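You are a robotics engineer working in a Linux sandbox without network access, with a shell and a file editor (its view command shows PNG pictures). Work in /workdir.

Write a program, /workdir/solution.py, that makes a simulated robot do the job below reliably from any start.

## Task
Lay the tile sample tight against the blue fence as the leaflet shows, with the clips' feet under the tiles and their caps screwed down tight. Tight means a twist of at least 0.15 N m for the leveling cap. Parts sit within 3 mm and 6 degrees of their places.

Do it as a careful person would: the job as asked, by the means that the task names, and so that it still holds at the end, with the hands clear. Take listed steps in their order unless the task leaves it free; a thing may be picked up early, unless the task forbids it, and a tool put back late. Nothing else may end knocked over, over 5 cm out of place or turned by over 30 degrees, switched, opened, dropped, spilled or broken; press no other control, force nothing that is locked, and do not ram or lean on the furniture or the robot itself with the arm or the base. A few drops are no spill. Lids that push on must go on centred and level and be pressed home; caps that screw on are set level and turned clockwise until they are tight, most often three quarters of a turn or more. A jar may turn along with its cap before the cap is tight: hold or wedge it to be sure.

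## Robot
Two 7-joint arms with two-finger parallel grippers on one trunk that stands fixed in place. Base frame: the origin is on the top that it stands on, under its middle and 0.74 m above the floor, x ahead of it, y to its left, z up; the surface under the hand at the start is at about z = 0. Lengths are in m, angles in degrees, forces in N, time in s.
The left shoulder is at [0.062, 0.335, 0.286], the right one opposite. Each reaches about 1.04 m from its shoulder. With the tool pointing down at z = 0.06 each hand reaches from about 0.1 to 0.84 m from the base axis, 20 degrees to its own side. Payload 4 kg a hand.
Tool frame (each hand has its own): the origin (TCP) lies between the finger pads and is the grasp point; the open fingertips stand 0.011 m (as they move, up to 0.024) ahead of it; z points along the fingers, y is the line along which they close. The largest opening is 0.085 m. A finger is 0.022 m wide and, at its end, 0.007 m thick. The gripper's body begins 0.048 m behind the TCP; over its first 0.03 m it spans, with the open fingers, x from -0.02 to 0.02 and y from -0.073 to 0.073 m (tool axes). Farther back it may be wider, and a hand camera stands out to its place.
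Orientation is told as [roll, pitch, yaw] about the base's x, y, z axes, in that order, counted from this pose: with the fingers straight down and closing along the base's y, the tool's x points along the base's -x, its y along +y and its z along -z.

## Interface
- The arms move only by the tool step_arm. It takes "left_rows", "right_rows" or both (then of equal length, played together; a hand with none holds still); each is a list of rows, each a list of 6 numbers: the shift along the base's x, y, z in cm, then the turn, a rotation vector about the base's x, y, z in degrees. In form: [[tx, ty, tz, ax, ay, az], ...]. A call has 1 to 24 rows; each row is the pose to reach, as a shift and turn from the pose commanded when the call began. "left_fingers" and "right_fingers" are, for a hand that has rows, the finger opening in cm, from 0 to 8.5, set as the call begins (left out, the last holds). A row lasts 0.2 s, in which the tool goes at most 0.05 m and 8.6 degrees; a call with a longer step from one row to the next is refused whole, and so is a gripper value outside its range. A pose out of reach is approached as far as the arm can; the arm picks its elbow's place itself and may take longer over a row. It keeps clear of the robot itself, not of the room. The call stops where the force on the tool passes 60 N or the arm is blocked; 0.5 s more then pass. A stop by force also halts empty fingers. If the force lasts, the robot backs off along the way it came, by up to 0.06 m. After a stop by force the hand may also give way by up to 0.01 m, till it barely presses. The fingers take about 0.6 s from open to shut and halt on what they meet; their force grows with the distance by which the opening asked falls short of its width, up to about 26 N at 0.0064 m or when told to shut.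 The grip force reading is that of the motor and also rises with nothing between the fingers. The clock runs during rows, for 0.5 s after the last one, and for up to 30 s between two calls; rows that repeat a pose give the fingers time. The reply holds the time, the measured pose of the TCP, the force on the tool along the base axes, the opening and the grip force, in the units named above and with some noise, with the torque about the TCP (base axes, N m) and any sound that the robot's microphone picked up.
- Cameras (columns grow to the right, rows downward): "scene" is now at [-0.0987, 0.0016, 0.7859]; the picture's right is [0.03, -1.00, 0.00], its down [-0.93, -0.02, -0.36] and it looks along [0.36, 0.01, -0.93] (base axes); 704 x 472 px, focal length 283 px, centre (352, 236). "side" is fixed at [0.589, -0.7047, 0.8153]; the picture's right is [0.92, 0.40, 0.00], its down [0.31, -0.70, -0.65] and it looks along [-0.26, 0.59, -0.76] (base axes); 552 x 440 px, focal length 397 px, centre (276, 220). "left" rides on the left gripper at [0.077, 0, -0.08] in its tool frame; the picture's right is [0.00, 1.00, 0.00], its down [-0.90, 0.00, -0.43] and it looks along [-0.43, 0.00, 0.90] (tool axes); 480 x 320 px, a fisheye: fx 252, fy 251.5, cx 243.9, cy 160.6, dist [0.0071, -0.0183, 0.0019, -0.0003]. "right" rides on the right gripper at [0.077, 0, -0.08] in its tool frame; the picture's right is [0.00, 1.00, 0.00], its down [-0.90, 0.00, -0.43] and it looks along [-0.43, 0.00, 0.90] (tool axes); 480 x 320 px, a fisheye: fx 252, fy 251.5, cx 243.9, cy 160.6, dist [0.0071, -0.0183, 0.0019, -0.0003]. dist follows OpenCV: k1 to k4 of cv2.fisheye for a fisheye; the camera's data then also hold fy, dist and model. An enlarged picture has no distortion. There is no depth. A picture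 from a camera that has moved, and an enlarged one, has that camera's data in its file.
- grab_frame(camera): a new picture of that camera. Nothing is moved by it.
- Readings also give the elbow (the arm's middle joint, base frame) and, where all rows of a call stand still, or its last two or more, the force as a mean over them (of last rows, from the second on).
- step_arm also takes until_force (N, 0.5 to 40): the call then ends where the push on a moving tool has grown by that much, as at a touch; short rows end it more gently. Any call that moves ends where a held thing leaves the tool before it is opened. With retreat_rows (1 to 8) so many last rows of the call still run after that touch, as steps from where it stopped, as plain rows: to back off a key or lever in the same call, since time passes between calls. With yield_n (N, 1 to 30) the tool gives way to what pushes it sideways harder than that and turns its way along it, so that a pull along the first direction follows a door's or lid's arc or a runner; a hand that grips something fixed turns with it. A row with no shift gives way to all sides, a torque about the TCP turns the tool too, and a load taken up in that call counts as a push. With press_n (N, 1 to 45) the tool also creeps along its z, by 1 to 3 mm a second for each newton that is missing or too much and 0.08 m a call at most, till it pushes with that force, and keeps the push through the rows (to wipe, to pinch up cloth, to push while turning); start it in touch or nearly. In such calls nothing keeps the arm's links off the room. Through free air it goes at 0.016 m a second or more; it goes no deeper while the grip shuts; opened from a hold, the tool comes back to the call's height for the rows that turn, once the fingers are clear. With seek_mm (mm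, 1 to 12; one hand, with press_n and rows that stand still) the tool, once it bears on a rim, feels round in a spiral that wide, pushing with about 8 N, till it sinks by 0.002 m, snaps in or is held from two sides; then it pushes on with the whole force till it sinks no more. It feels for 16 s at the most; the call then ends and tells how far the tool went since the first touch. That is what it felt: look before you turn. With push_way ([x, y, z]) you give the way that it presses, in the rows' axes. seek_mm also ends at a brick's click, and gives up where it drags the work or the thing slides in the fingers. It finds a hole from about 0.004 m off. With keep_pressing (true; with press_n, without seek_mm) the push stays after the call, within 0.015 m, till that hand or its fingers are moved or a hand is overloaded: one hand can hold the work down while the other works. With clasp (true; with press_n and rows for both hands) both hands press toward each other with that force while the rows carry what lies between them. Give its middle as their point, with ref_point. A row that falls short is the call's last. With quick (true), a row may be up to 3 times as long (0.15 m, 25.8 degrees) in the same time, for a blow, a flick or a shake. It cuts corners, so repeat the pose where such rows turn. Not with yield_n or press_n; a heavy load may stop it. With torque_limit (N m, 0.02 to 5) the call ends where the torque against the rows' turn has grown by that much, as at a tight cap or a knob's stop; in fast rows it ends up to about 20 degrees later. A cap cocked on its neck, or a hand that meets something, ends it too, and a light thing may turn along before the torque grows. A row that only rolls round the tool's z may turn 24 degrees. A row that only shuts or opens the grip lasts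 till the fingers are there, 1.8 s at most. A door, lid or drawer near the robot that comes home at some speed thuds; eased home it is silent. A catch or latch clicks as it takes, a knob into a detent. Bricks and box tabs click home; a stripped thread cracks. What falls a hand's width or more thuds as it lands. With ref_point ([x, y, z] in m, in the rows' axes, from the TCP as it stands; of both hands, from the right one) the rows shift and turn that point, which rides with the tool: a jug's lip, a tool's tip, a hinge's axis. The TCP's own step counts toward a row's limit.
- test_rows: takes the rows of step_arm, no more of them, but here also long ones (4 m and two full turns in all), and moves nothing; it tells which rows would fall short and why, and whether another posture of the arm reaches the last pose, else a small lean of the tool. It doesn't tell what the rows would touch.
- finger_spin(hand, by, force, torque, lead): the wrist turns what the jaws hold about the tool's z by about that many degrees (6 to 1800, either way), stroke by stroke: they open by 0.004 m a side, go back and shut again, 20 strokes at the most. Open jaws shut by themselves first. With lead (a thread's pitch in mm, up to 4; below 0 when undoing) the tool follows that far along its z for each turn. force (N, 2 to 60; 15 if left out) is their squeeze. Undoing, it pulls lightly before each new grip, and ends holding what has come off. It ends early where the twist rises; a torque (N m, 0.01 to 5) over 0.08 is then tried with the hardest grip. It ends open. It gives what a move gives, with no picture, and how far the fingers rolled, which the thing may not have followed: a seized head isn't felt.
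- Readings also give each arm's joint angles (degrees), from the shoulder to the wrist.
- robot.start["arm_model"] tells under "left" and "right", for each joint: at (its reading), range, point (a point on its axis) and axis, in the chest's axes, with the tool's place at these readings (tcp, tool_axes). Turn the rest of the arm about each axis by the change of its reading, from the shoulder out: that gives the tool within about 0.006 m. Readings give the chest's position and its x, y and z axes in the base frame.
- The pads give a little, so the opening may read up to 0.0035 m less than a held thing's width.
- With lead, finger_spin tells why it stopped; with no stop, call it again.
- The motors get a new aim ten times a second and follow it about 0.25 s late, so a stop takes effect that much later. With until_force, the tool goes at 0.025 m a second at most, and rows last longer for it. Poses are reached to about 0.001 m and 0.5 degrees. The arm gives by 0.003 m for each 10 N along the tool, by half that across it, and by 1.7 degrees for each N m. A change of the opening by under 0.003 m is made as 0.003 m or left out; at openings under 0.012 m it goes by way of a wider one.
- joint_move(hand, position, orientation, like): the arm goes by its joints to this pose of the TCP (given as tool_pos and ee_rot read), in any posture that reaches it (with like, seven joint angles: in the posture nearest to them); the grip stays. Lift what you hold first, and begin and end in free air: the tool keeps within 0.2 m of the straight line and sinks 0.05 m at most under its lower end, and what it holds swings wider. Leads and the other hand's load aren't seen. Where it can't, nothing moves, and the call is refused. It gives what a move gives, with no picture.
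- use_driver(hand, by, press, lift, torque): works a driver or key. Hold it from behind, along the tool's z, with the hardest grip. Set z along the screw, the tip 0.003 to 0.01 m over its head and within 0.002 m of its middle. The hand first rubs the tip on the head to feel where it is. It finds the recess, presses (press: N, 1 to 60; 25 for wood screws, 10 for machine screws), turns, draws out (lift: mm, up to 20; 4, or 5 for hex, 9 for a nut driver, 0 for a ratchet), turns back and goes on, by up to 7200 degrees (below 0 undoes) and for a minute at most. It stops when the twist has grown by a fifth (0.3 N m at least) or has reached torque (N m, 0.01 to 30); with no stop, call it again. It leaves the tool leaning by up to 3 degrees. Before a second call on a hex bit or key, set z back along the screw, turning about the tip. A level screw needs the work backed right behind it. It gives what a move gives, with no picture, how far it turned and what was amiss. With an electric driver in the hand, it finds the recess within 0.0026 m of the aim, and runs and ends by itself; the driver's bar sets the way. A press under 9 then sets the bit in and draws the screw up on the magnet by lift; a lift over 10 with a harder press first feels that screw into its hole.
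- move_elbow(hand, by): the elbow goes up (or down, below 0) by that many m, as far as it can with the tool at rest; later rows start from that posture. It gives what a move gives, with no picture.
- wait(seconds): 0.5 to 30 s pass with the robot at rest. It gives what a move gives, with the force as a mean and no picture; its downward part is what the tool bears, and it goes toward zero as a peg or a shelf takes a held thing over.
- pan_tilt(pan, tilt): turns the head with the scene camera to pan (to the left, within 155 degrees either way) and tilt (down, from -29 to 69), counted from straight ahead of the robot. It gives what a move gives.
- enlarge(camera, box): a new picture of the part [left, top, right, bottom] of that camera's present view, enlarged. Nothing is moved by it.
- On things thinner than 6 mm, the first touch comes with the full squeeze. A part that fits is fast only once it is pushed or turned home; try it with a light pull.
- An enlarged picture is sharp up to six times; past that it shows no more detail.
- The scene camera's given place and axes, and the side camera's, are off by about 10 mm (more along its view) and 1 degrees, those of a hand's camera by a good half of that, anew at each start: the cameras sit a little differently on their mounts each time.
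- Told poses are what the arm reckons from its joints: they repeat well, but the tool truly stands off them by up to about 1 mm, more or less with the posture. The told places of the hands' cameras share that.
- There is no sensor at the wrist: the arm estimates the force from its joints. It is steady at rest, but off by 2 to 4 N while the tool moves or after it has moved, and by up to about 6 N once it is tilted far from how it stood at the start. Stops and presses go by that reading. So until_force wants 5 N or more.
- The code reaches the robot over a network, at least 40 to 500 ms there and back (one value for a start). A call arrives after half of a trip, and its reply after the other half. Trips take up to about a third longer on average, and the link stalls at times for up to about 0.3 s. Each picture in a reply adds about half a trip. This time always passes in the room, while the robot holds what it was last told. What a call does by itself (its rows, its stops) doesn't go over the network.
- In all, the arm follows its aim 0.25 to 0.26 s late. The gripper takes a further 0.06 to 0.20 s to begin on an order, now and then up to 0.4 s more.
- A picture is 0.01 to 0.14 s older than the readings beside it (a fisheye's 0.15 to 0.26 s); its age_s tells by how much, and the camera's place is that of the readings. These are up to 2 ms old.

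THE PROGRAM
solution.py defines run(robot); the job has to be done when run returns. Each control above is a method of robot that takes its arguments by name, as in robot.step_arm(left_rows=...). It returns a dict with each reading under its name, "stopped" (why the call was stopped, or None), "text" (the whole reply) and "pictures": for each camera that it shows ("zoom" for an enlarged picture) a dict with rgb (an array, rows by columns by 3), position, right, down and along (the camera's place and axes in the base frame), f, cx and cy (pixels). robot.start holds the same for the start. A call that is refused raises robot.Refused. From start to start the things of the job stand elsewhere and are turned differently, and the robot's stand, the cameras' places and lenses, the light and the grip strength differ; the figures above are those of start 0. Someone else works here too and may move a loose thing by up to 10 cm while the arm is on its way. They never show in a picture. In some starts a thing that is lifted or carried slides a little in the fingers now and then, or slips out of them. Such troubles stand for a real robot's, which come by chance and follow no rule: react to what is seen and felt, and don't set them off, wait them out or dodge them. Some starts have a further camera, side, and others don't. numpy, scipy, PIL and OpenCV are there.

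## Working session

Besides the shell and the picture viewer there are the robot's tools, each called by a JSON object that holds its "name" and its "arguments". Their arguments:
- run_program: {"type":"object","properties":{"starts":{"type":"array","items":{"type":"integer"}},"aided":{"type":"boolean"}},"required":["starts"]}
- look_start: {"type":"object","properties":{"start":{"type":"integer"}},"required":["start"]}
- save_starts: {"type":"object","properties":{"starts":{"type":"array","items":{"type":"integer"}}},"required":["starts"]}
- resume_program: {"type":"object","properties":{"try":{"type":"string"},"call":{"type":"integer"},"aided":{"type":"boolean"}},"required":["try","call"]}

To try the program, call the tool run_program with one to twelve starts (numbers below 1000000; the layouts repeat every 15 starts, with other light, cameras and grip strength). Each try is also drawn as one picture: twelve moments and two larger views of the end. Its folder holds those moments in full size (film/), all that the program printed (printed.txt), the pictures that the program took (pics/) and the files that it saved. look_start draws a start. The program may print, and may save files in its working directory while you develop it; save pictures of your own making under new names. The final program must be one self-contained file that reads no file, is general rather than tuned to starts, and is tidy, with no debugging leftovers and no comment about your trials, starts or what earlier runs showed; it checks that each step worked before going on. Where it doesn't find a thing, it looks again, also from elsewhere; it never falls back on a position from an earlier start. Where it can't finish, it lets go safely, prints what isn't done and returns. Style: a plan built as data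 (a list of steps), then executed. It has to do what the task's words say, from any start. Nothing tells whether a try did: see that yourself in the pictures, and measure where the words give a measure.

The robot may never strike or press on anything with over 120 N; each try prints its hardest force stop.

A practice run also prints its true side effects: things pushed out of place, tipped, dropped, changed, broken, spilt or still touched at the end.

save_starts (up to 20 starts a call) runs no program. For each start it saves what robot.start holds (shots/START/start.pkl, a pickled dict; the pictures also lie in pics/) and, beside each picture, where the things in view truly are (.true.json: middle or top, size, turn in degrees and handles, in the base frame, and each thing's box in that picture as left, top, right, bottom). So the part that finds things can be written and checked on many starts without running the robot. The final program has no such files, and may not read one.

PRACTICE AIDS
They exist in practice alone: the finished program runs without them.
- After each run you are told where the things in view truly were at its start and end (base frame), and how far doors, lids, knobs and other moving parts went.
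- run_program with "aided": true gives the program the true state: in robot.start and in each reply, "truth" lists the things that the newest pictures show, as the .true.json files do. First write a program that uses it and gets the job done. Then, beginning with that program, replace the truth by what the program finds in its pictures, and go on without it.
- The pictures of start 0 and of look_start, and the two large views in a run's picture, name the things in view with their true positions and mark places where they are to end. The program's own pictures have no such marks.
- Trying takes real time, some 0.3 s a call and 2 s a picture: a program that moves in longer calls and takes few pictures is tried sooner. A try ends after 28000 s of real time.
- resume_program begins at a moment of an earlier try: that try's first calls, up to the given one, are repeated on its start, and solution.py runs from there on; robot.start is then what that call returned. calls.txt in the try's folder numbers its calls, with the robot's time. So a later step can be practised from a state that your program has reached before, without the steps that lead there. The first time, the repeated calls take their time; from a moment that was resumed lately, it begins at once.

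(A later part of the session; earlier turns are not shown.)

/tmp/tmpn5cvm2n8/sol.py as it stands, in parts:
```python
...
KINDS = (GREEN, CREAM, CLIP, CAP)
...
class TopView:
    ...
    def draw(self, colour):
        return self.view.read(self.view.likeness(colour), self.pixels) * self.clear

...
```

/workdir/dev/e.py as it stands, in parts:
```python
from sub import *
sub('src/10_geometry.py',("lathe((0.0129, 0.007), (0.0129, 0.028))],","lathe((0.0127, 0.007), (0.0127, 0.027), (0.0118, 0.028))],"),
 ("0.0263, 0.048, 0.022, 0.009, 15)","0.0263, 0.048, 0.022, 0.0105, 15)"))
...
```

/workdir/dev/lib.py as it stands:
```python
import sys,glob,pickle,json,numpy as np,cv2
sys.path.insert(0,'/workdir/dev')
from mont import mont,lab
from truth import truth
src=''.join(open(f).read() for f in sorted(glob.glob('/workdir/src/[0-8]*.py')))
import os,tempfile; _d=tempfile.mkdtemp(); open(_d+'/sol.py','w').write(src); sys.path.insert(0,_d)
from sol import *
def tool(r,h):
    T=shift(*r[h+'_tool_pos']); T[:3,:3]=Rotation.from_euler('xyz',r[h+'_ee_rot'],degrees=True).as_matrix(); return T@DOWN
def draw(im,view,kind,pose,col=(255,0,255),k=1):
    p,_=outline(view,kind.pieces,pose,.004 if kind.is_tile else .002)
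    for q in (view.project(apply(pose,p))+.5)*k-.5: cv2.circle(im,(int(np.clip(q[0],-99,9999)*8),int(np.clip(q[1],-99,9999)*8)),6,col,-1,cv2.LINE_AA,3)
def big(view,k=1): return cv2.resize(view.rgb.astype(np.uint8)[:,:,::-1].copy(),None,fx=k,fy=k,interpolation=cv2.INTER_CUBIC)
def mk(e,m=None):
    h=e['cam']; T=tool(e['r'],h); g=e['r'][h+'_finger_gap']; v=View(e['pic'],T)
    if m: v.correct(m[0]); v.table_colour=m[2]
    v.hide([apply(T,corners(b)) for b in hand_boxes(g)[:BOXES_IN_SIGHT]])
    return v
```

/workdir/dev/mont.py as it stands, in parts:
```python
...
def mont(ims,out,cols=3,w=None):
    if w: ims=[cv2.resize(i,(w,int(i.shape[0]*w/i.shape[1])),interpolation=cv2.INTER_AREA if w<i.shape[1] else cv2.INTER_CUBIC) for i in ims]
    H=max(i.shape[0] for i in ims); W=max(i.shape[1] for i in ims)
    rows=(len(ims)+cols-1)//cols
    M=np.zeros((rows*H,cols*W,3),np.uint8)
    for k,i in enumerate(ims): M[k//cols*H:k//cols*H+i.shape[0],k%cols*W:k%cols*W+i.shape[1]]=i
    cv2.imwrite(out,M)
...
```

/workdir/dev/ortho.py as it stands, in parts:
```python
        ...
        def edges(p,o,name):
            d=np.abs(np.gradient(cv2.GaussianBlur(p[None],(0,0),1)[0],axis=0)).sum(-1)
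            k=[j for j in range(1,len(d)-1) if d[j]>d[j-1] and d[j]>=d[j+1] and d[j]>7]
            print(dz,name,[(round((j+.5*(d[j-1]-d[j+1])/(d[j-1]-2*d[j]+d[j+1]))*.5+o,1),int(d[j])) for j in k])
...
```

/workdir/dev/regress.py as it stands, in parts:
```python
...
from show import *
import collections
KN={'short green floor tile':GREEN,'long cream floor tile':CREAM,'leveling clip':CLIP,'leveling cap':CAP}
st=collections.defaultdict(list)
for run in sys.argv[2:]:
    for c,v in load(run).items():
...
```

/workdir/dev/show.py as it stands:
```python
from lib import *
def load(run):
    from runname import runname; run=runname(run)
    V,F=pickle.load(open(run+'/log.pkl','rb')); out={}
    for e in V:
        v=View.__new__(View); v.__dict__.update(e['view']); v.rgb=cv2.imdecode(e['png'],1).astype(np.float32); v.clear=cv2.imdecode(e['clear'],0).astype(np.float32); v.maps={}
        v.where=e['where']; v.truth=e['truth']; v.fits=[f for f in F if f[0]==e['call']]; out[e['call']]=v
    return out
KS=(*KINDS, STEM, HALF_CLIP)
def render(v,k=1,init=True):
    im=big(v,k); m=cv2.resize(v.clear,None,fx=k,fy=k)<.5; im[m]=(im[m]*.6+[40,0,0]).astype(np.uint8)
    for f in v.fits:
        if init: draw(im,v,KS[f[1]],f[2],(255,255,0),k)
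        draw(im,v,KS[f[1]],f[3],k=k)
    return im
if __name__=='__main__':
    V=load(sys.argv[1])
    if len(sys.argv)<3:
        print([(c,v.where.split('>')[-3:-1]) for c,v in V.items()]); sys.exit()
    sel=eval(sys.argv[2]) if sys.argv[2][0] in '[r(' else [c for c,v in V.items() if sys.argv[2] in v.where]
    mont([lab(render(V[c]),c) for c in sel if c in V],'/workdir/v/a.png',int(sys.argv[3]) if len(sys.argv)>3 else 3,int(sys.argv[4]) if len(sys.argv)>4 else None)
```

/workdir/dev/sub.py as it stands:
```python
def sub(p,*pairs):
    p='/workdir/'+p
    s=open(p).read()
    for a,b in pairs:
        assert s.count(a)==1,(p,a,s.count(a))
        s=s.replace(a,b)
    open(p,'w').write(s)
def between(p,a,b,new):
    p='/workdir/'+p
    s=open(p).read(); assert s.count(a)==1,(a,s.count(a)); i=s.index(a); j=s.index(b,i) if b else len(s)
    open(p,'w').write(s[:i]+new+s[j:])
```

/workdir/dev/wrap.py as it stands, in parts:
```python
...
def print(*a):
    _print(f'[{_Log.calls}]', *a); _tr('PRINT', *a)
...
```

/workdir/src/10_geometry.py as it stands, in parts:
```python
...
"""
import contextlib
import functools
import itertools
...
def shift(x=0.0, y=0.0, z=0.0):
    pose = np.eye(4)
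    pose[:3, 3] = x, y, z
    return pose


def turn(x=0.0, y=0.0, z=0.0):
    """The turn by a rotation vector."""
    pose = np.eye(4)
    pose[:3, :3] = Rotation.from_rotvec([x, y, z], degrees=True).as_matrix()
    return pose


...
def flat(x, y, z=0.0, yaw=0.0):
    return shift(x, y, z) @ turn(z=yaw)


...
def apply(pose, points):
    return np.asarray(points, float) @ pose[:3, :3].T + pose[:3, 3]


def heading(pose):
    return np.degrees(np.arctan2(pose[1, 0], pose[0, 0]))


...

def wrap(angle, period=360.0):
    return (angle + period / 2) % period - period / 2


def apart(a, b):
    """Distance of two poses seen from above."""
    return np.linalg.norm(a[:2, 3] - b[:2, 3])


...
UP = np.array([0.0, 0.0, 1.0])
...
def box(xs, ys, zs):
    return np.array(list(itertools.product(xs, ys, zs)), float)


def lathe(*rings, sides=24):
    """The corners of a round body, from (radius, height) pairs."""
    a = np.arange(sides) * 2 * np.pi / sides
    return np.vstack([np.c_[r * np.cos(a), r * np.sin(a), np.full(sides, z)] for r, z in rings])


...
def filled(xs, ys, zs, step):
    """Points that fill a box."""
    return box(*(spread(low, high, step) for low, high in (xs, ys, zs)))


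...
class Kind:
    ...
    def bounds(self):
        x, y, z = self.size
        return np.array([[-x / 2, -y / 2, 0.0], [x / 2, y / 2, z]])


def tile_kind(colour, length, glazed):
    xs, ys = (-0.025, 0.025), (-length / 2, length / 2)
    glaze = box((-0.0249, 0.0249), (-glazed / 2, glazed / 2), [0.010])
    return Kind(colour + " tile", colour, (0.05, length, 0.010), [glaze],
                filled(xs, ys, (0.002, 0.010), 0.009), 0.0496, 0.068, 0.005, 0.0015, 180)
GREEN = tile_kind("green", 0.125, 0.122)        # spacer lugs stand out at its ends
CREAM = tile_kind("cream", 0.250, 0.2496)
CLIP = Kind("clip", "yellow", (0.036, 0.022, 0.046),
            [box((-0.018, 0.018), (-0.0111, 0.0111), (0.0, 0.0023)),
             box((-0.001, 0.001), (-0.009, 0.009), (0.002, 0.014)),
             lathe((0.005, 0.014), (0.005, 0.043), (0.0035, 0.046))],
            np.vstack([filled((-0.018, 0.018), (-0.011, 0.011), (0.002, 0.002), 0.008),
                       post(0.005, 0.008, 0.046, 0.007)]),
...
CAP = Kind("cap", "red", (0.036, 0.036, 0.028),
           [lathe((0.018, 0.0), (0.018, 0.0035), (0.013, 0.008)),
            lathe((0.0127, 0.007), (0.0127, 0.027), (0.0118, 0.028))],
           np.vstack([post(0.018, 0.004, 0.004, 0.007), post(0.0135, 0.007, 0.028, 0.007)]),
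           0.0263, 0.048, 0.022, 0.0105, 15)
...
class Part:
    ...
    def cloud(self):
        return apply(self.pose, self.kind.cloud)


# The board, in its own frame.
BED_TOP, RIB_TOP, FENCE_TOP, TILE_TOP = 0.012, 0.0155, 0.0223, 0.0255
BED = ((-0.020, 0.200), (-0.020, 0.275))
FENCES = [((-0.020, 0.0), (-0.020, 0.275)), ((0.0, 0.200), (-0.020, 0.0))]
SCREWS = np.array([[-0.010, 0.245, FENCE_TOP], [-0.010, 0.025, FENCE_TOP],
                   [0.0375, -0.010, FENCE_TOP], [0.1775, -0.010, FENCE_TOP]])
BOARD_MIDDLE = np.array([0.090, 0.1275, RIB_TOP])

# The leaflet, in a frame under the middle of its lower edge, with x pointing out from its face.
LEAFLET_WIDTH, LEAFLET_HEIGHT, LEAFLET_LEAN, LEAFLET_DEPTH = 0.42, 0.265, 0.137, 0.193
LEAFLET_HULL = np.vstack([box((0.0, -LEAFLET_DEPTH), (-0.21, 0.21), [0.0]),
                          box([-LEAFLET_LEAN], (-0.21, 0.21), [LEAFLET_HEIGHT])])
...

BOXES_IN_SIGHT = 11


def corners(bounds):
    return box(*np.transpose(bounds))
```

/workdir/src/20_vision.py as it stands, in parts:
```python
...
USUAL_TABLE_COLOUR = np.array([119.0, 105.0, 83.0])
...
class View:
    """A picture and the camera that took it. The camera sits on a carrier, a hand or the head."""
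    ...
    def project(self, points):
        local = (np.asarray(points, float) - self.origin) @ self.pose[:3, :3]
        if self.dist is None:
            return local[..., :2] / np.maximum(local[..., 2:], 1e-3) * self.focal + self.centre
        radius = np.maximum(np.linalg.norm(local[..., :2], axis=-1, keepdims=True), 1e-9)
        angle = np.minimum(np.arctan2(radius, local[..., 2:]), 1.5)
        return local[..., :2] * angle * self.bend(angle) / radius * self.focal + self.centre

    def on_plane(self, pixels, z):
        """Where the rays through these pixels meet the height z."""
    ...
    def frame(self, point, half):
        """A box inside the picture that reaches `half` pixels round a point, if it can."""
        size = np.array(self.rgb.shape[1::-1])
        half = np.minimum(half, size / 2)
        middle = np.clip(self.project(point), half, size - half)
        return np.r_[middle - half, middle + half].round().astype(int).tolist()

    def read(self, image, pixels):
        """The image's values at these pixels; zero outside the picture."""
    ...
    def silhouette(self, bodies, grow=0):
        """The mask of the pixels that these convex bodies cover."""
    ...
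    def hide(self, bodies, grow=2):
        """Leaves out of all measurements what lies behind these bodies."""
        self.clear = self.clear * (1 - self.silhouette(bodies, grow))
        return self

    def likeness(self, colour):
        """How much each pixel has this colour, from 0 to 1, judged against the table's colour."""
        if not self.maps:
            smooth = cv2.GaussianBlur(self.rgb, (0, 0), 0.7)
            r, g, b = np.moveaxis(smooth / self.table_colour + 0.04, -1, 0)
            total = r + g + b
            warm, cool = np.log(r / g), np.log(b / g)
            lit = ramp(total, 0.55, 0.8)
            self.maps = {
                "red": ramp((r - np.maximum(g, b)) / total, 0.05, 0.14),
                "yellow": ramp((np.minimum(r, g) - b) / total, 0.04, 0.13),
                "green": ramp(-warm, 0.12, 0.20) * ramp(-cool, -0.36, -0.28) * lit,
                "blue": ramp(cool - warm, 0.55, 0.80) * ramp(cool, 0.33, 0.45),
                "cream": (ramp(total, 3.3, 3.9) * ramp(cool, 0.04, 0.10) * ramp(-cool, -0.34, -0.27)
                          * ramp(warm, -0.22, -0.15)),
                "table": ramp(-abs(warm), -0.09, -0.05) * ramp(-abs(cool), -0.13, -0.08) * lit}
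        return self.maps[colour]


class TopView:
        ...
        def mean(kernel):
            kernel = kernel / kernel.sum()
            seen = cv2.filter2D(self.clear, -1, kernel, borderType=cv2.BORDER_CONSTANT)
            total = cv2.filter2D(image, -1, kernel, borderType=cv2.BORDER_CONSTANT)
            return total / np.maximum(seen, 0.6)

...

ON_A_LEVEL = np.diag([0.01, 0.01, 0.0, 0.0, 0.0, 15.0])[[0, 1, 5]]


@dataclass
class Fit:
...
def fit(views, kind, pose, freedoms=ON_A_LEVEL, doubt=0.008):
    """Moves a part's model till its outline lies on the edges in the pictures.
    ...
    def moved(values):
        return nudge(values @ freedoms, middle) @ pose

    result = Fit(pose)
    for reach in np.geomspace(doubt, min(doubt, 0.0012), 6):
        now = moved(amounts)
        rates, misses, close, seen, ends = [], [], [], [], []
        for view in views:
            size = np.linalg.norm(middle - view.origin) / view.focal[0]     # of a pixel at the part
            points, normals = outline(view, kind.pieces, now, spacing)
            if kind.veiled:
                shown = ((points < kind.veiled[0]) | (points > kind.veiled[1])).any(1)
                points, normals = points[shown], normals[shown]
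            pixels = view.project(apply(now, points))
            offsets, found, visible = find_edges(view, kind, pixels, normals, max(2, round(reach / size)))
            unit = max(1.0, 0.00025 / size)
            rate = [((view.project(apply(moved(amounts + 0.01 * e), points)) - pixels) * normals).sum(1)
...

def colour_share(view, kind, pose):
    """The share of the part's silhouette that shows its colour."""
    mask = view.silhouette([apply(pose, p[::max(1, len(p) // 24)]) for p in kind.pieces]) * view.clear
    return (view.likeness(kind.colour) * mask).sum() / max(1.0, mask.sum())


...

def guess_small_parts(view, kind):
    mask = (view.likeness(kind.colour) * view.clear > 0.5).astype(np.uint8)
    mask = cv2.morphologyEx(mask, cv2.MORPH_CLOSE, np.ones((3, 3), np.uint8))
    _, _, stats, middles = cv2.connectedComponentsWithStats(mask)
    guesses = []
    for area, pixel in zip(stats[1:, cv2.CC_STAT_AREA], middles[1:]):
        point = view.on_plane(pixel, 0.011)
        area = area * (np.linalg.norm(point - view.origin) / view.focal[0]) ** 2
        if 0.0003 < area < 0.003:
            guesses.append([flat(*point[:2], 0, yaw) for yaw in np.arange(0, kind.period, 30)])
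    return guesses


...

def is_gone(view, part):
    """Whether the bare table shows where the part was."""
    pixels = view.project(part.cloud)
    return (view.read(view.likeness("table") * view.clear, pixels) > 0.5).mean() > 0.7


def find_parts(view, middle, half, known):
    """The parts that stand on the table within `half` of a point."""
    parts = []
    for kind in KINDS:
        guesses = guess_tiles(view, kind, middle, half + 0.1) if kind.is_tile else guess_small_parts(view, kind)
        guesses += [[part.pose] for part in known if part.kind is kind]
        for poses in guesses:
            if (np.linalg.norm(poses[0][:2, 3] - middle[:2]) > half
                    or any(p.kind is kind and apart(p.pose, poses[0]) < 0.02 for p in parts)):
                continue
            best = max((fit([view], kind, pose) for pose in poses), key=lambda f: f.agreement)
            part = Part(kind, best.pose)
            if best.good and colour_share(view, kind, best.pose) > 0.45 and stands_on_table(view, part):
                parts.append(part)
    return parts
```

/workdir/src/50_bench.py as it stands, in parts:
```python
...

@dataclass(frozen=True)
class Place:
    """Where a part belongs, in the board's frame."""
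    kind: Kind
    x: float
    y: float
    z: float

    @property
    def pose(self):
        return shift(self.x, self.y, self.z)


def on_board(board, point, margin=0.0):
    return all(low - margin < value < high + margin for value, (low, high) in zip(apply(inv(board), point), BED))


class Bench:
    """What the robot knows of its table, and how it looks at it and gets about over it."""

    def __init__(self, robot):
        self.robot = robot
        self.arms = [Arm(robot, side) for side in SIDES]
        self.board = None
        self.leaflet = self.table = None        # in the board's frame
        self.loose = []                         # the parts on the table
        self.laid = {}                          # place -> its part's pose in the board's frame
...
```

View /workdir/v/a.png

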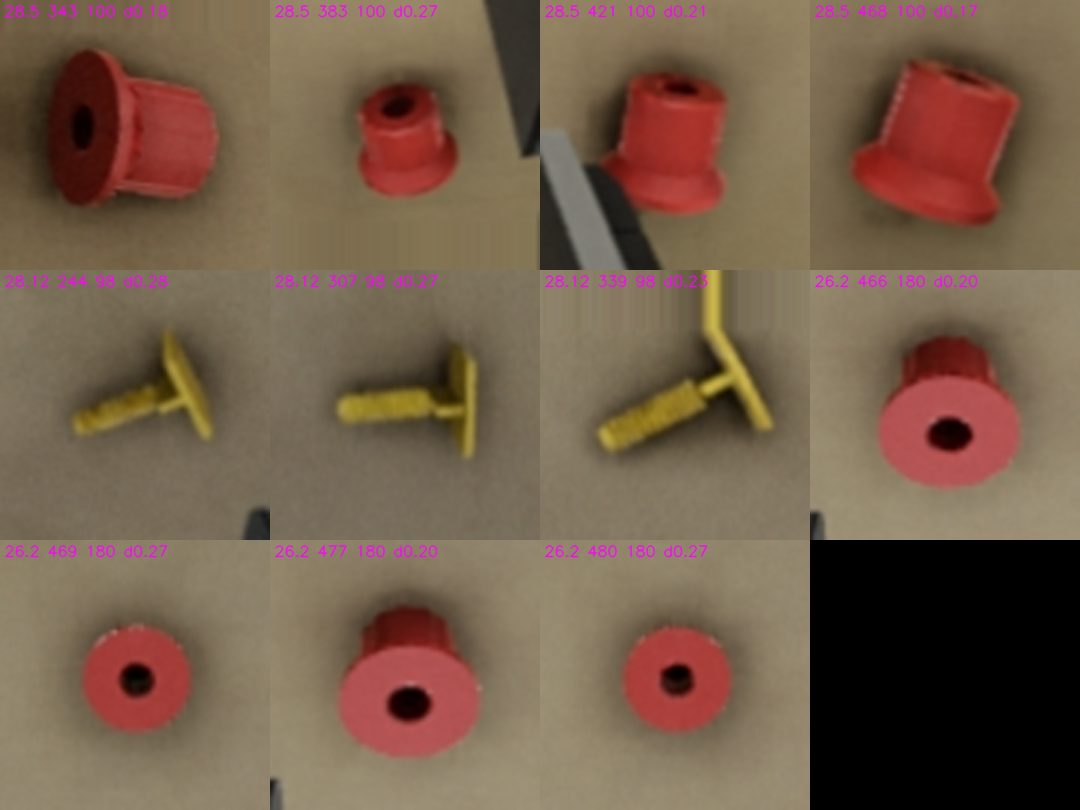

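```bash
cd /workdir && cp -r src /tmp/src_v1 && cat > /tmp/e2.py <<'EOF'
import sys; sys.path.insert(0,'/workdir/dev')
from sub import *
# ---------------- geometry
sub('src/10_geometry.py',
("import contextlib\n","import collections\nimport contextlib\nimport copy\n"),
("""        return np.array([[-x / 2, -y / 2, 0.0], [x / 2, y / 2, z]])

""","""        return np.array([[-x / 2, -y / 2, 0.0], [x / 2, y / 2, z]])

    @property
    def hull(self):
        return corners(self.bounds) if self.is_tile else np.vstack(self.pieces)

"""),
("""        return apply(self.pose, self.kind.cloud)

""",'''        return apply(self.pose, self.kind.cloud)

    @property
    def bodies(self):
        """Convex bodies that cover it."""
        kind = self.kind
        return [apply(self.pose, b[::max(1, len(b) // 24)]) for b in ([kind.hull] if kind.is_tile else kind.pieces)]

    @property
    def stands(self):
        """Whether it stands upright on the table itself."""
        return self.pose[2, 2] > 0.9999 and abs(self.pose[2, 3]) < 0.0001

'''),
('''def wrap(angle, period=360.0):
    return (angle + period / 2) % period - period / 2
''','''def wrap(angle, period=360.0):
    return (angle + period / 2) % period - period / 2


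def aligned(pose, period, yaw=0.0):
    """The pose turned by whole periods till its heading is nearest to `yaw`."""
    return pose @ turn(z=yaw - heading(pose) + wrap(heading(pose) - yaw, period))
'''),
("""def corners(bounds):
    return box(*np.transpose(bounds))

""",""),
("""def lathe(*rings""","""def corners(bounds):
    return box(*np.transpose(bounds))


def lathe(*rings"""),
("""# The leaflet, in a frame""",'''
@dataclass(frozen=True)
class Place:
    """Where a part belongs, in the board's frame."""
    kind: Kind
    x: float
    y: float
    z: float

    @property
    def pose(self):
        return shift(self.x, self.y, self.z)


# The sample as the leaflet shows it, in the order of laying.
ROWS, JOINTS, CHANNELS = (0.025, 0.077, 0.129), (0.051, 0.103), (0.0625, 0.1875)
FIRST_ROW, LAST_ROW = ([Place(GREEN, x, y, RIB_TOP) for y in CHANNELS] for x in ROWS[::2])
MIDDLE_ROW = [Place(CREAM, ROWS[1], 0.125, RIB_TOP)]
FIRST_CLIPS, LAST_CLIPS = ([Place(CLIP, x, y, BED_TOP) for y in CHANNELS] for x in JOINTS)
CAPS = [Place(CAP, x, y, TILE_TOP) for x in JOINTS for y in CHANNELS]
PLACES = FIRST_ROW + FIRST_CLIPS + MIDDLE_ROW + LAST_CLIPS + LAST_ROW + CAPS
NEEDED = collections.Counter(place.kind for place in PLACES)
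THREAD_START = 0.035        # the height of a cap's underside where its thread takes
PITCH = 0.0025

# The leaflet, in a frame'''),
("BOXES_IN_SIGHT = 11\n\n\n","BOXES_IN_SIGHT = 11\n\n"))
# ---------------- vision
sub('src/20_vision.py',
('''    def likeness(self, colour):''','''    def scale(self, point):
        """The size of a pixel at this point."""
        return np.linalg.norm(point - self.origin) / self.focal[0]

    def without(self, parts):
        """The same picture with these parts left out of all measurements."""
        view = copy.copy(self)
        for part in parts:
            view.hide(part.bodies, int(np.ceil(0.003 / self.scale(part.middle))))
        return view

    def likeness(self, colour):'''),
("size = np.linalg.norm(middle - view.origin) / view.focal[0]     # of a pixel at the part","size = view.scale(middle)"),
("""ON_A_LEVEL = np.diag([0.01, 0.01, 0.0, 0.0, 0.0, 15.0])[[0, 1, 5]]
""","""ON_A_LEVEL = np.diag([0.01, 0.01, 0.0, 0.0, 0.0, 15.0])[[0, 1, 5]]
ANY_WAY = np.diag([0.005, 0.005, 0.005, 10.0, 10.0, 10.0])
"""),
('''def colour_share(view, kind, pose):
    """The share of the part's silhouette that shows its colour."""
    mask = view.silhouette([apply(pose, p[::max(1, len(p) // 24)]) for p in kind.pieces]) * view.clear
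    return (view.likeness(kind.colour) * mask).sum() / max(1.0, mask.sum())
''','''def locate(views, kind, point, climbers=240):
    """Fits a part that lies near a point, in any way, to pictures from several sides.

    Many poses wander to where the part's points show its colour; the best are fitted to the edges."""
    def distance_to_colour(view):
        other = (view.likeness(kind.colour) * view.clear < 0.5).astype(np.uint8)
        distance = cv2.distanceTransform(other, cv2.DIST_L2, 3) * view.scale(point)
        return np.minimum(distance, np.where(view.clear > 0.5, 0.03, 0.002)).astype(np.float32)

    def misses(turns, middles):
        points = body @ turns.as_matrix().transpose(0, 2, 1) + middles[:, None]
        outside = sum(view.read(field - 0.002, view.project(points)).mean(1) for view, field in zip(views, fields))
        return outside + np.maximum(0, -points[..., 2].min(1))

    random, fields = np.random.default_rng(0), [distance_to_colour(view) for view in views]
    rim = filled(*np.transpose(kind.bounds)[:2], (0.010, 0.010), 0.0125) if kind.is_tile else kind.cloud[::2]
    body = np.vstack([rim] + [piece[::max(1, len(piece) // 16)] for piece in kind.pieces]) - kind.middle
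    turns = Rotation.from_rotvec(random.uniform(-np.pi, np.pi, (climbers, 3)) * (UP if kind.is_tile else 1))
    middles = point + random.normal(0, kind.size[1] / 5, (climbers, 3)) * [1, 1, 0.1]
    best = misses(turns, middles)
    for size in np.geomspace(1, 0.06, 90):
        steps = random.normal(0, size, (2, climbers, 3)) * (random.random((2, climbers, 1)) < 0.7)
        new_turns = Rotation.from_rotvec(steps[0] * (0.15 if kind.is_tile else 0.5)) * turns
        new_middles = middles + steps[1] * 0.010
        new = misses(new_turns, new_middles)
        turns = Rotation.from_quat(np.where((new < best)[:, None], new_turns.as_quat(), turns.as_quat()))
        middles, best = np.where((new < best)[:, None], new_middles, middles), np.minimum(new, best)
    poses = []
    for i in np.argsort(best)[:climbers // 3]:
        pose = shift(*middles[i]) @ turn(*turns[i].as_rotvec(degrees=True)) @ shift(*-kind.middle)
        if len(poses) < 6 and all(cKDTree(apply(other, body + kind.middle)).query(apply(pose, kind.hull))[0].max() > 0.007
                                  for other in poses):
            poses.append(pose)
    return max((fit(views, kind, pose, ANY_WAY, doubt=0.004) for pose in poses), key=lambda f: f.agreement * f.in_sight)


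def colour_share(view, part):
    """The share of the part's silhouette that shows its colour."""
    mask = view.silhouette(part.bodies) * view.clear
    return (view.likeness(part.kind.colour) * mask).sum() / max(1.0, mask.sum())
'''))
between('src/20_vision.py','def guess_small_parts','def is_gone','''def patches(view, kind, z):
    """Yields the middle, taken to be at the height z, and the area of each patch of a kind's colour."""
    mask = (view.likeness(kind.colour) * view.clear > 0.5).astype(np.uint8)
    mask = cv2.morphologyEx(mask, cv2.MORPH_OPEN if kind.is_tile else cv2.MORPH_CLOSE, np.ones((3, 3), np.uint8))
    _, _, stats, middles = cv2.connectedComponentsWithStats(mask)
    for area, pixel in zip(stats[1:, cv2.CC_STAT_AREA], middles[1:]):
        point = view.on_plane(pixel, z)
        yield point, area * view.scale(point) ** 2


def guess_small_parts(view, kind):
    return [[flat(*point[:2], 0, yaw) for yaw in np.arange(0, kind.period, 30)]
            for point, area in patches(view, kind, 0.011) if 0.0003 < area < 0.003]


def stands_on_table(view, part):
    """Whether the table shows around the part."""
    body = [apply(part.pose, corners(part.kind.bounds))]
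    ring = (view.silhouette(body, round(0.016 / view.scale(part.middle))) - view.silhouette(body, 1)) * view.clear
    return (view.likeness("table") * ring).sum() > 0.25 * ring.sum()


''')
sub('src/20_vision.py',("colour_share(view, kind, best.pose) > 0.45","colour_share(view, part) > 0.45"))
EOF
python3 /tmp/e2.py && cat > /tmp/b.py <<'EOF'
import sys; sys.path.insert(0,'/workdir/dev')
from show import *
import time
KN={'short green floor tile':GREEN,'long cream floor tile':CREAM,'leveling clip':CLIP,'leveling cap':CAP}
ims=[]
for run,name,calls in (('28.5','leveling cap',(343,421,468)),('28.12','leveling clip',(244,307,339)),('26.2','leveling cap',(466,469,477))):
    V=load(run); vs=[V[c] for c in calls]; kind=KN[name]
    t=[t for t in vs[0].truth if t['name']==name and t['tilt']>5][0]
    print([ (v.origin-t['centre']).round(2).tolist() for v in vs], vs[0].rgb.shape)
    for k in range(3):
        p=np.array(t['centre'])+np.random.normal(0,.008,3)
        t0=time.time(); r=locate(vs,kind,p)
        print(run,'agree %.2f sight %.2f'%(r.agreement,r.in_sight),((apply(r.pose,kind.middle)-t['centre'])*1000).round(1),np.degrees(np.arccos(r.pose[2,2])).round(),t['tilt'],round(time.time()-t0,1))
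EOF
python3 /tmp/b.py
```

```text
[[-0.03, 0.06, 0.17], [0.11, -0.09, 0.16], [0.04, -0.06, 0.16]] (320, 480, 3)
28.5 agree 0.67 sight 0.93 [ 0.5 -0.1  0.5] 96.0 100 0.9
28.5 agree 0.67 sight 0.93 [ 0.5 -0.1  0.5] 96.0 100 0.8
28.5 agree 0.67 sight 0.93 [ 0.5 -0.1  0.5] 96.0 100 0.8
[[-0.09, -0.13, 0.23], [0.04, -0.14, 0.23], [0.03, -0.01, 0.23]] (320, 480, 3)
28.12 agree 0.63 sight 0.95 [-0.3 -0.5 -0.4] 97.0 98 1.0
28.12 agree 0.63 sight 0.95 [-0.4 -0.2 -1.5] 94.0 98 0.8
28.12 agree 0.63 sight 0.95 [-0.3 -0.5 -0.3] 97.0 98 0.9
[[0.12, 0.0, 0.16], [0.04, 0.02, 0.27], [0.12, 0.0, 0.17]] (320, 480, 3)
26.2 agree 0.70 sight 1.00 [ 3.5  0.9 13.2] 33.0 180 0.7
26.2 agree 0.72 sight 1.00 [ 3.8 -0.8 16.9] 24.0 180 0.7
26.2 agree 0.69 sight 1.00 [ 3.7 -0.8 14.6] 31.0 180 0.8
```

```bash
cd /workdir && cat > /tmp/b.py <<'EOF'
import sys; sys.path.insert(0,'/workdir/dev')
from show import *
import time
KN={'short green floor tile':GREEN,'long cream floor tile':CREAM,'leveling clip':CLIP,'leveling cap':CAP}
ims=[]
for run,name,calls in (('28.5','leveling cap',(343,421,468)),('28.12','leveling clip',(244,307,339)),('26.2','leveling cap',(466,469,477))):
    V=load(run); vs=[V[c] for c in calls]; kind=KN[name]
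    t=[t for t in vs[0].truth if t['name']==name and t['tilt']>5][0]
    p=np.array(t['centre'])
    r=locate(vs,kind,p)
    if run=='26.2':
        r=fit(vs,kind,shift(*p)@turn(x=180)@shift(*-kind.middle),ANY_WAY,.004); print(r)
    for v in vs:
        k=5; im=big(v,k); draw(im,v,kind,r.pose,k=k); q=(v.project(p)+.5)*k
        ims.append(lab(cv2.getRectSubPix(im,(360,360),tuple(q.tolist())),v.where.split('>')[-3]+' %.2f'%fit([v],kind,r.pose,ANY_WAY/3,.003).agreement))
mont(ims,'/workdir/v/a.png',3,None)
EOF
python3 /tmp/b.py
```

```text
Fit(pose=array([[ 9.98886926e-01, -2.20922750e-02,  4.16754114e-02,
         2.31193490e-01],
       [-2.21262909e-02, -9.99755121e-01,  3.55070218e-04,
        -1.50912057e-01],
       [ 4.16573616e-02, -1.27679728e-03, -9.99131140e-01,
         2.84306224e-02],
       [ 0.00000000e+00,  0.00000000e+00,  0.00000000e+00,
         1.00000000e+00]]), agreement=np.float64(0.967032967032967), in_sight=np.float64(1.0))
```

View /workdir/v/a.png

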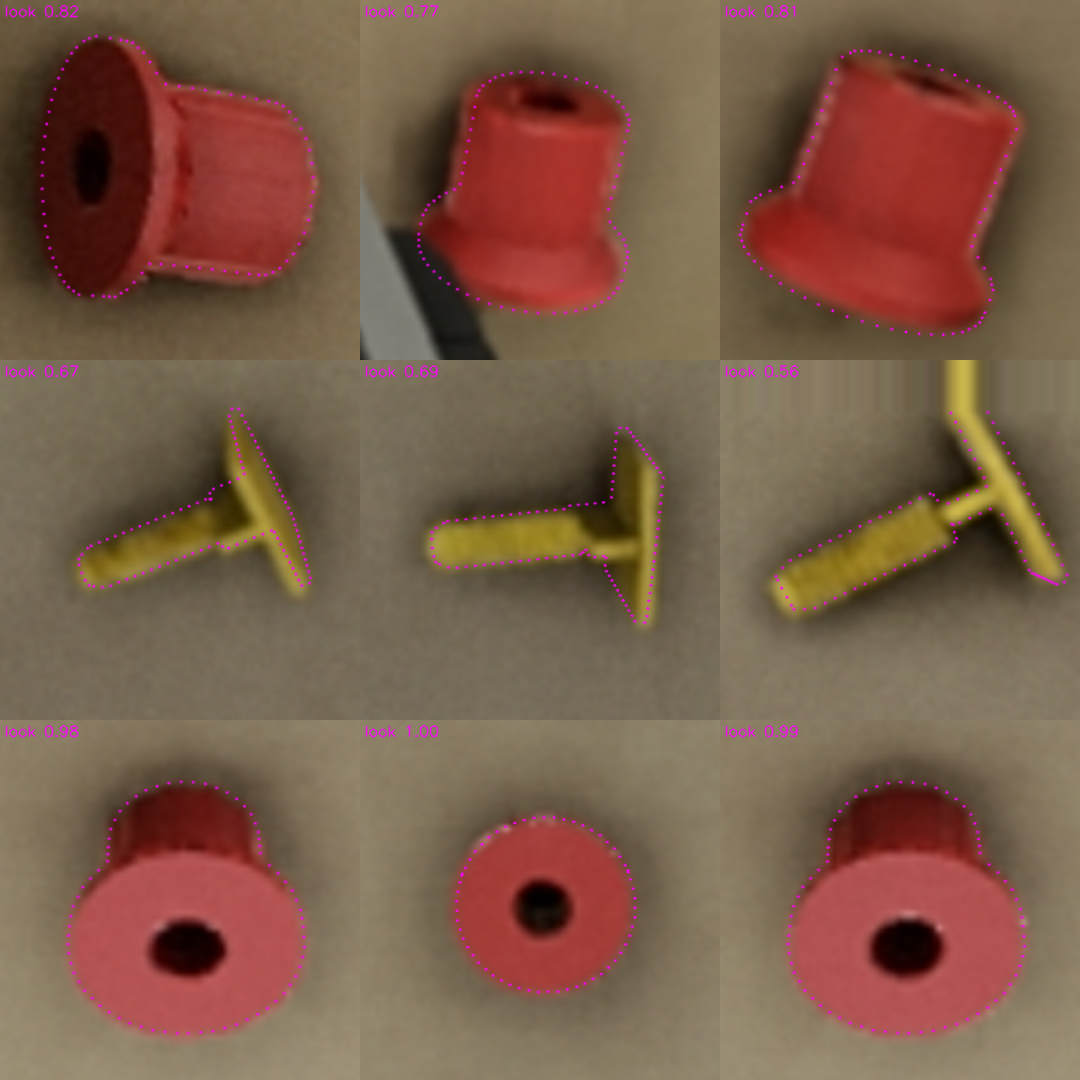

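```bash
cd /workdir && cat > /tmp/e3.py <<'EOF'
import sys; sys.path.insert(0,'/workdir/dev')
from sub import *
between('src/20_vision.py','def locate(','def colour_share','''class Patch:
    """The largest patch of a kind's colour that a picture shows near a point."""

    WAYS = lathe((1.0, 0.0), sides=12)[:, :2].T

    def __init__(self, view, kind, point):
        self.view, self.scale = view, view.scale(point)
        mask = (view.likeness(kind.colour) * view.clear > 0.5).astype(np.uint8)
        distance = cv2.distanceTransform(1 - mask, cv2.DIST_L2, 3) * self.scale
        self.distance = np.minimum(distance, np.where(view.clear > 0.5, 0.03, 0.002)).astype(np.float32)
        labels = cv2.connectedComponents(cv2.morphologyEx(mask, cv2.MORPH_OPEN, np.ones((3, 3), np.uint8)))[1]
        pixels, labels = np.argwhere(labels)[:, ::-1], labels[labels > 0]
        near = np.linalg.norm(pixels - view.project(point), axis=1) * self.scale < 0.025 + kind.size[1] / 4
        own = pixels[labels == np.bincount(labels[near], minlength=1).argmax()]
        self.extent = (own @ self.WAYS).max(0, initial=-np.inf)

    def mismatch(self, bodies):
        """For each set of points, how far it strays from the colour and falls short of covering the patch."""
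        pixels = self.view.project(bodies)
        astray = self.view.read(self.distance - 0.002, pixels).mean(1) + 0.002
        return astray + np.maximum(0, self.extent - (pixels @ self.WAYS).max(1)).mean(1) * self.scale / 2


def locate(views, kind, point, climbers=200):
    """Fits a part that lies near a point, in any way, to pictures from several sides.

    Many poses wander toward where they match its patch of colour; the best are fitted to the edges."""
    def mismatch(turns, middles):
        points = (body - kind.middle) @ turns.as_matrix().transpose(0, 2, 1) + middles[:, None]
        return sum(patch.mismatch(points) for patch in patches) + np.maximum(0, -points[..., 2].min(1) - 0.002)

    def checked(pose):
        """Each picture may be off a little by itself."""
        fits = [fit([view], kind, pose, ANY_WAY[:3] / 8, doubt=0.002) for view in views]
        return Fit(pose, np.mean([f.agreement for f in fits]), np.mean([f.in_sight for f in fits]))

    random, patches = np.random.default_rng(0), [Patch(view, kind, point) for view in views]
    inner = filled(*np.transpose(kind.pieces[0][[0, -1]]), 0.025) if kind.is_tile else kind.cloud[::3]
    body = np.vstack([inner] + [piece[::1 + 2 * (len(piece) > 8)] for piece in kind.pieces])
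    turns = Rotation.from_rotvec(random.uniform(-np.pi, np.pi, (climbers, 3)) * (UP if kind.is_tile else 1))
    middles = point + random.normal(0, kind.size[1] / 5, (climbers, 3)) * [1, 1, 0.1]
    best = mismatch(turns, middles)
    for size in np.geomspace(1, 0.05, 150):
        steps = random.normal(0, size, (2, climbers, 3)) * (random.random((2, climbers, 3)) < 0.5)
        new_turns = Rotation.from_rotvec(steps[0] * (0.2 if kind.is_tile else 0.7)) * turns
        new_middles = middles + steps[1] * 0.012
        new = mismatch(new_turns, new_middles)
        turns = Rotation.from_quat(np.where((new < best)[:, None], new_turns.as_quat(), turns.as_quat()))
        middles, best = np.where((new < best)[:, None], new_middles, middles), np.minimum(new, best)
    poses = []
    for i in np.argsort(best)[:climbers // 3]:
        pose = shift(*middles[i]) @ turn(*turns[i].as_rotvec(degrees=True)) @ shift(*-kind.middle)
        if len(poses) < 5 and all(cKDTree(apply(p, body)).query(apply(pose, body))[0].max() > 0.008 for p in poses):
            poses.append(pose)
    fits = [checked(fit(views, kind, pose, ANY_WAY, doubt=0.004).pose) for pose in poses]
    return max(fits, key=lambda f: f.agreement * f.in_sight)


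''')
s=open('/workdir/src/20_vision.py').read().replace('def patches(view','def colour_spots(view').replace('in patches(view, kind, 0.011)','in colour_spots(view, kind, 0.011)'); open('/workdir/src/20_vision.py','w').write(s)
EOF
python3 /tmp/e3.py; cat > dev/synth.py <<'EOF'
from show import *
import time
V=load('28.5'); z=[v for v in V.values() if v.dist is None and 'take' in v.where][-1]; w=[v for v in V.values() if v.dist is None and 'look' in v.where][0]
print(z.rgb.shape,z.focal,w.rgb.shape,w.focal)
rng=np.random.default_rng(1)
COL={CAP:(170,40,40),CLIP:(190,165,40),GREEN:(70,110,65),CREAM:(200,190,165)}
def shot(kind,pose,p,yaw,h):
    o=np.array([p[0]+.1*np.cos(yaw),p[1]+.1*np.sin(yaw),h+.08]); al=(p-o)/np.linalg.norm(p-o); r=np.cross(al,UP); r/=np.linalg.norm(r); d=np.cross(al,r)
    H,W=(480,480) if not kind.is_tile else (320,480); f=560 if not kind.is_tile else 220
    pic=dict(rgb=np.zeros((H,W,3),np.uint8),position=o,right=r,down=d,along=al,f=f,cx=W/2,cy=H/2)
    v=View(pic,np.eye(4)); m=v.silhouette([apply(shift(*rng.normal(0,.0005,3))@pose,b) for b in kind.pieces]).astype(np.float32)
    m=cv2.GaussianBlur(m,(0,0),.8)[...,None]
    v.rgb=(m*COL[kind]+(1-m)*USUAL_TABLE_COLOUR+rng.normal(0,2,(H,W,3))).astype(np.float32)
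    if rng.random()<.3: v.hide([p+rng.normal(0,.3,3)*kind.size[1]*[1,1,0]+[.015,0,0]+box((-.008,.008),(-.008,.008),(0,.03))])
    return v
for kind in KINDS:
    res=[]; t0=time.time()
    for i in range(int(sys.argv[1])):
        if kind.is_tile: R=turn(z=rng.uniform(0,360))@turn(x=rng.normal(0,6),y=rng.normal(0,14))
        else: R=turn(z=rng.uniform(0,360))@turn(x=rng.choice([0,100,100,180 if kind is CAP else 40]))@turn(z=90*rng.integers(2))
        pose=shift(.3,0,-apply(R,kind.hull)[:,2].min()+rng.choice([0,.0155,.0255]))@R; m=apply(pose,kind.middle)
        p=m+rng.normal(0,.007+kind.size[1]/15,3); p[2]=.025; y0=rng.uniform(0,7); dy=rng.choice([1.,2.1])
        vs=[shot(kind,pose,p,y0+k*dy,.16 if kind.is_tile else .11) for k in range(3)]
        r=locate(vs,kind,p); e=np.linalg.norm(apply(r.pose,kind.middle)-m)*1000; a=np.degrees(np.arccos(min(1,r.pose[:3,2]@pose[:3,2])))
        res.append((e,a,r.agreement))
        if e>3 or a>8 or not r.good: print('  ',kind.name,i,'tilt',np.degrees(np.arccos(pose[2,2])).round(),dy,np.round(res[-1],2),round(r.in_sight,2))
    print(kind.name,np.percentile(res,[50,90],axis=0).round(2).tolist(),'s each',round((time.time()-t0)/len(res),1))
EOF
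python3 dev/synth.py 30
```

```text
(480, 480, 3) [482. 482.] (480, 480, 3) [111.9 111.9]
green tile [[0.94, 1.56, 0.99], [1.72, 2.95, 1.0]] s each 0.5
   cream tile 23 tilt 5.0 2.1 [3.08 2.66 0.6 ] 0.96
cream tile [[1.56, 2.29, 0.94], [2.56, 3.37, 0.99]] s each 0.9
clip [[0.61, 1.25, 0.83], [1.34, 2.2, 0.91]] s each 1.2
cap [[0.8, 1.77, 0.89], [1.11, 2.85, 0.98]] s each 1.2
```

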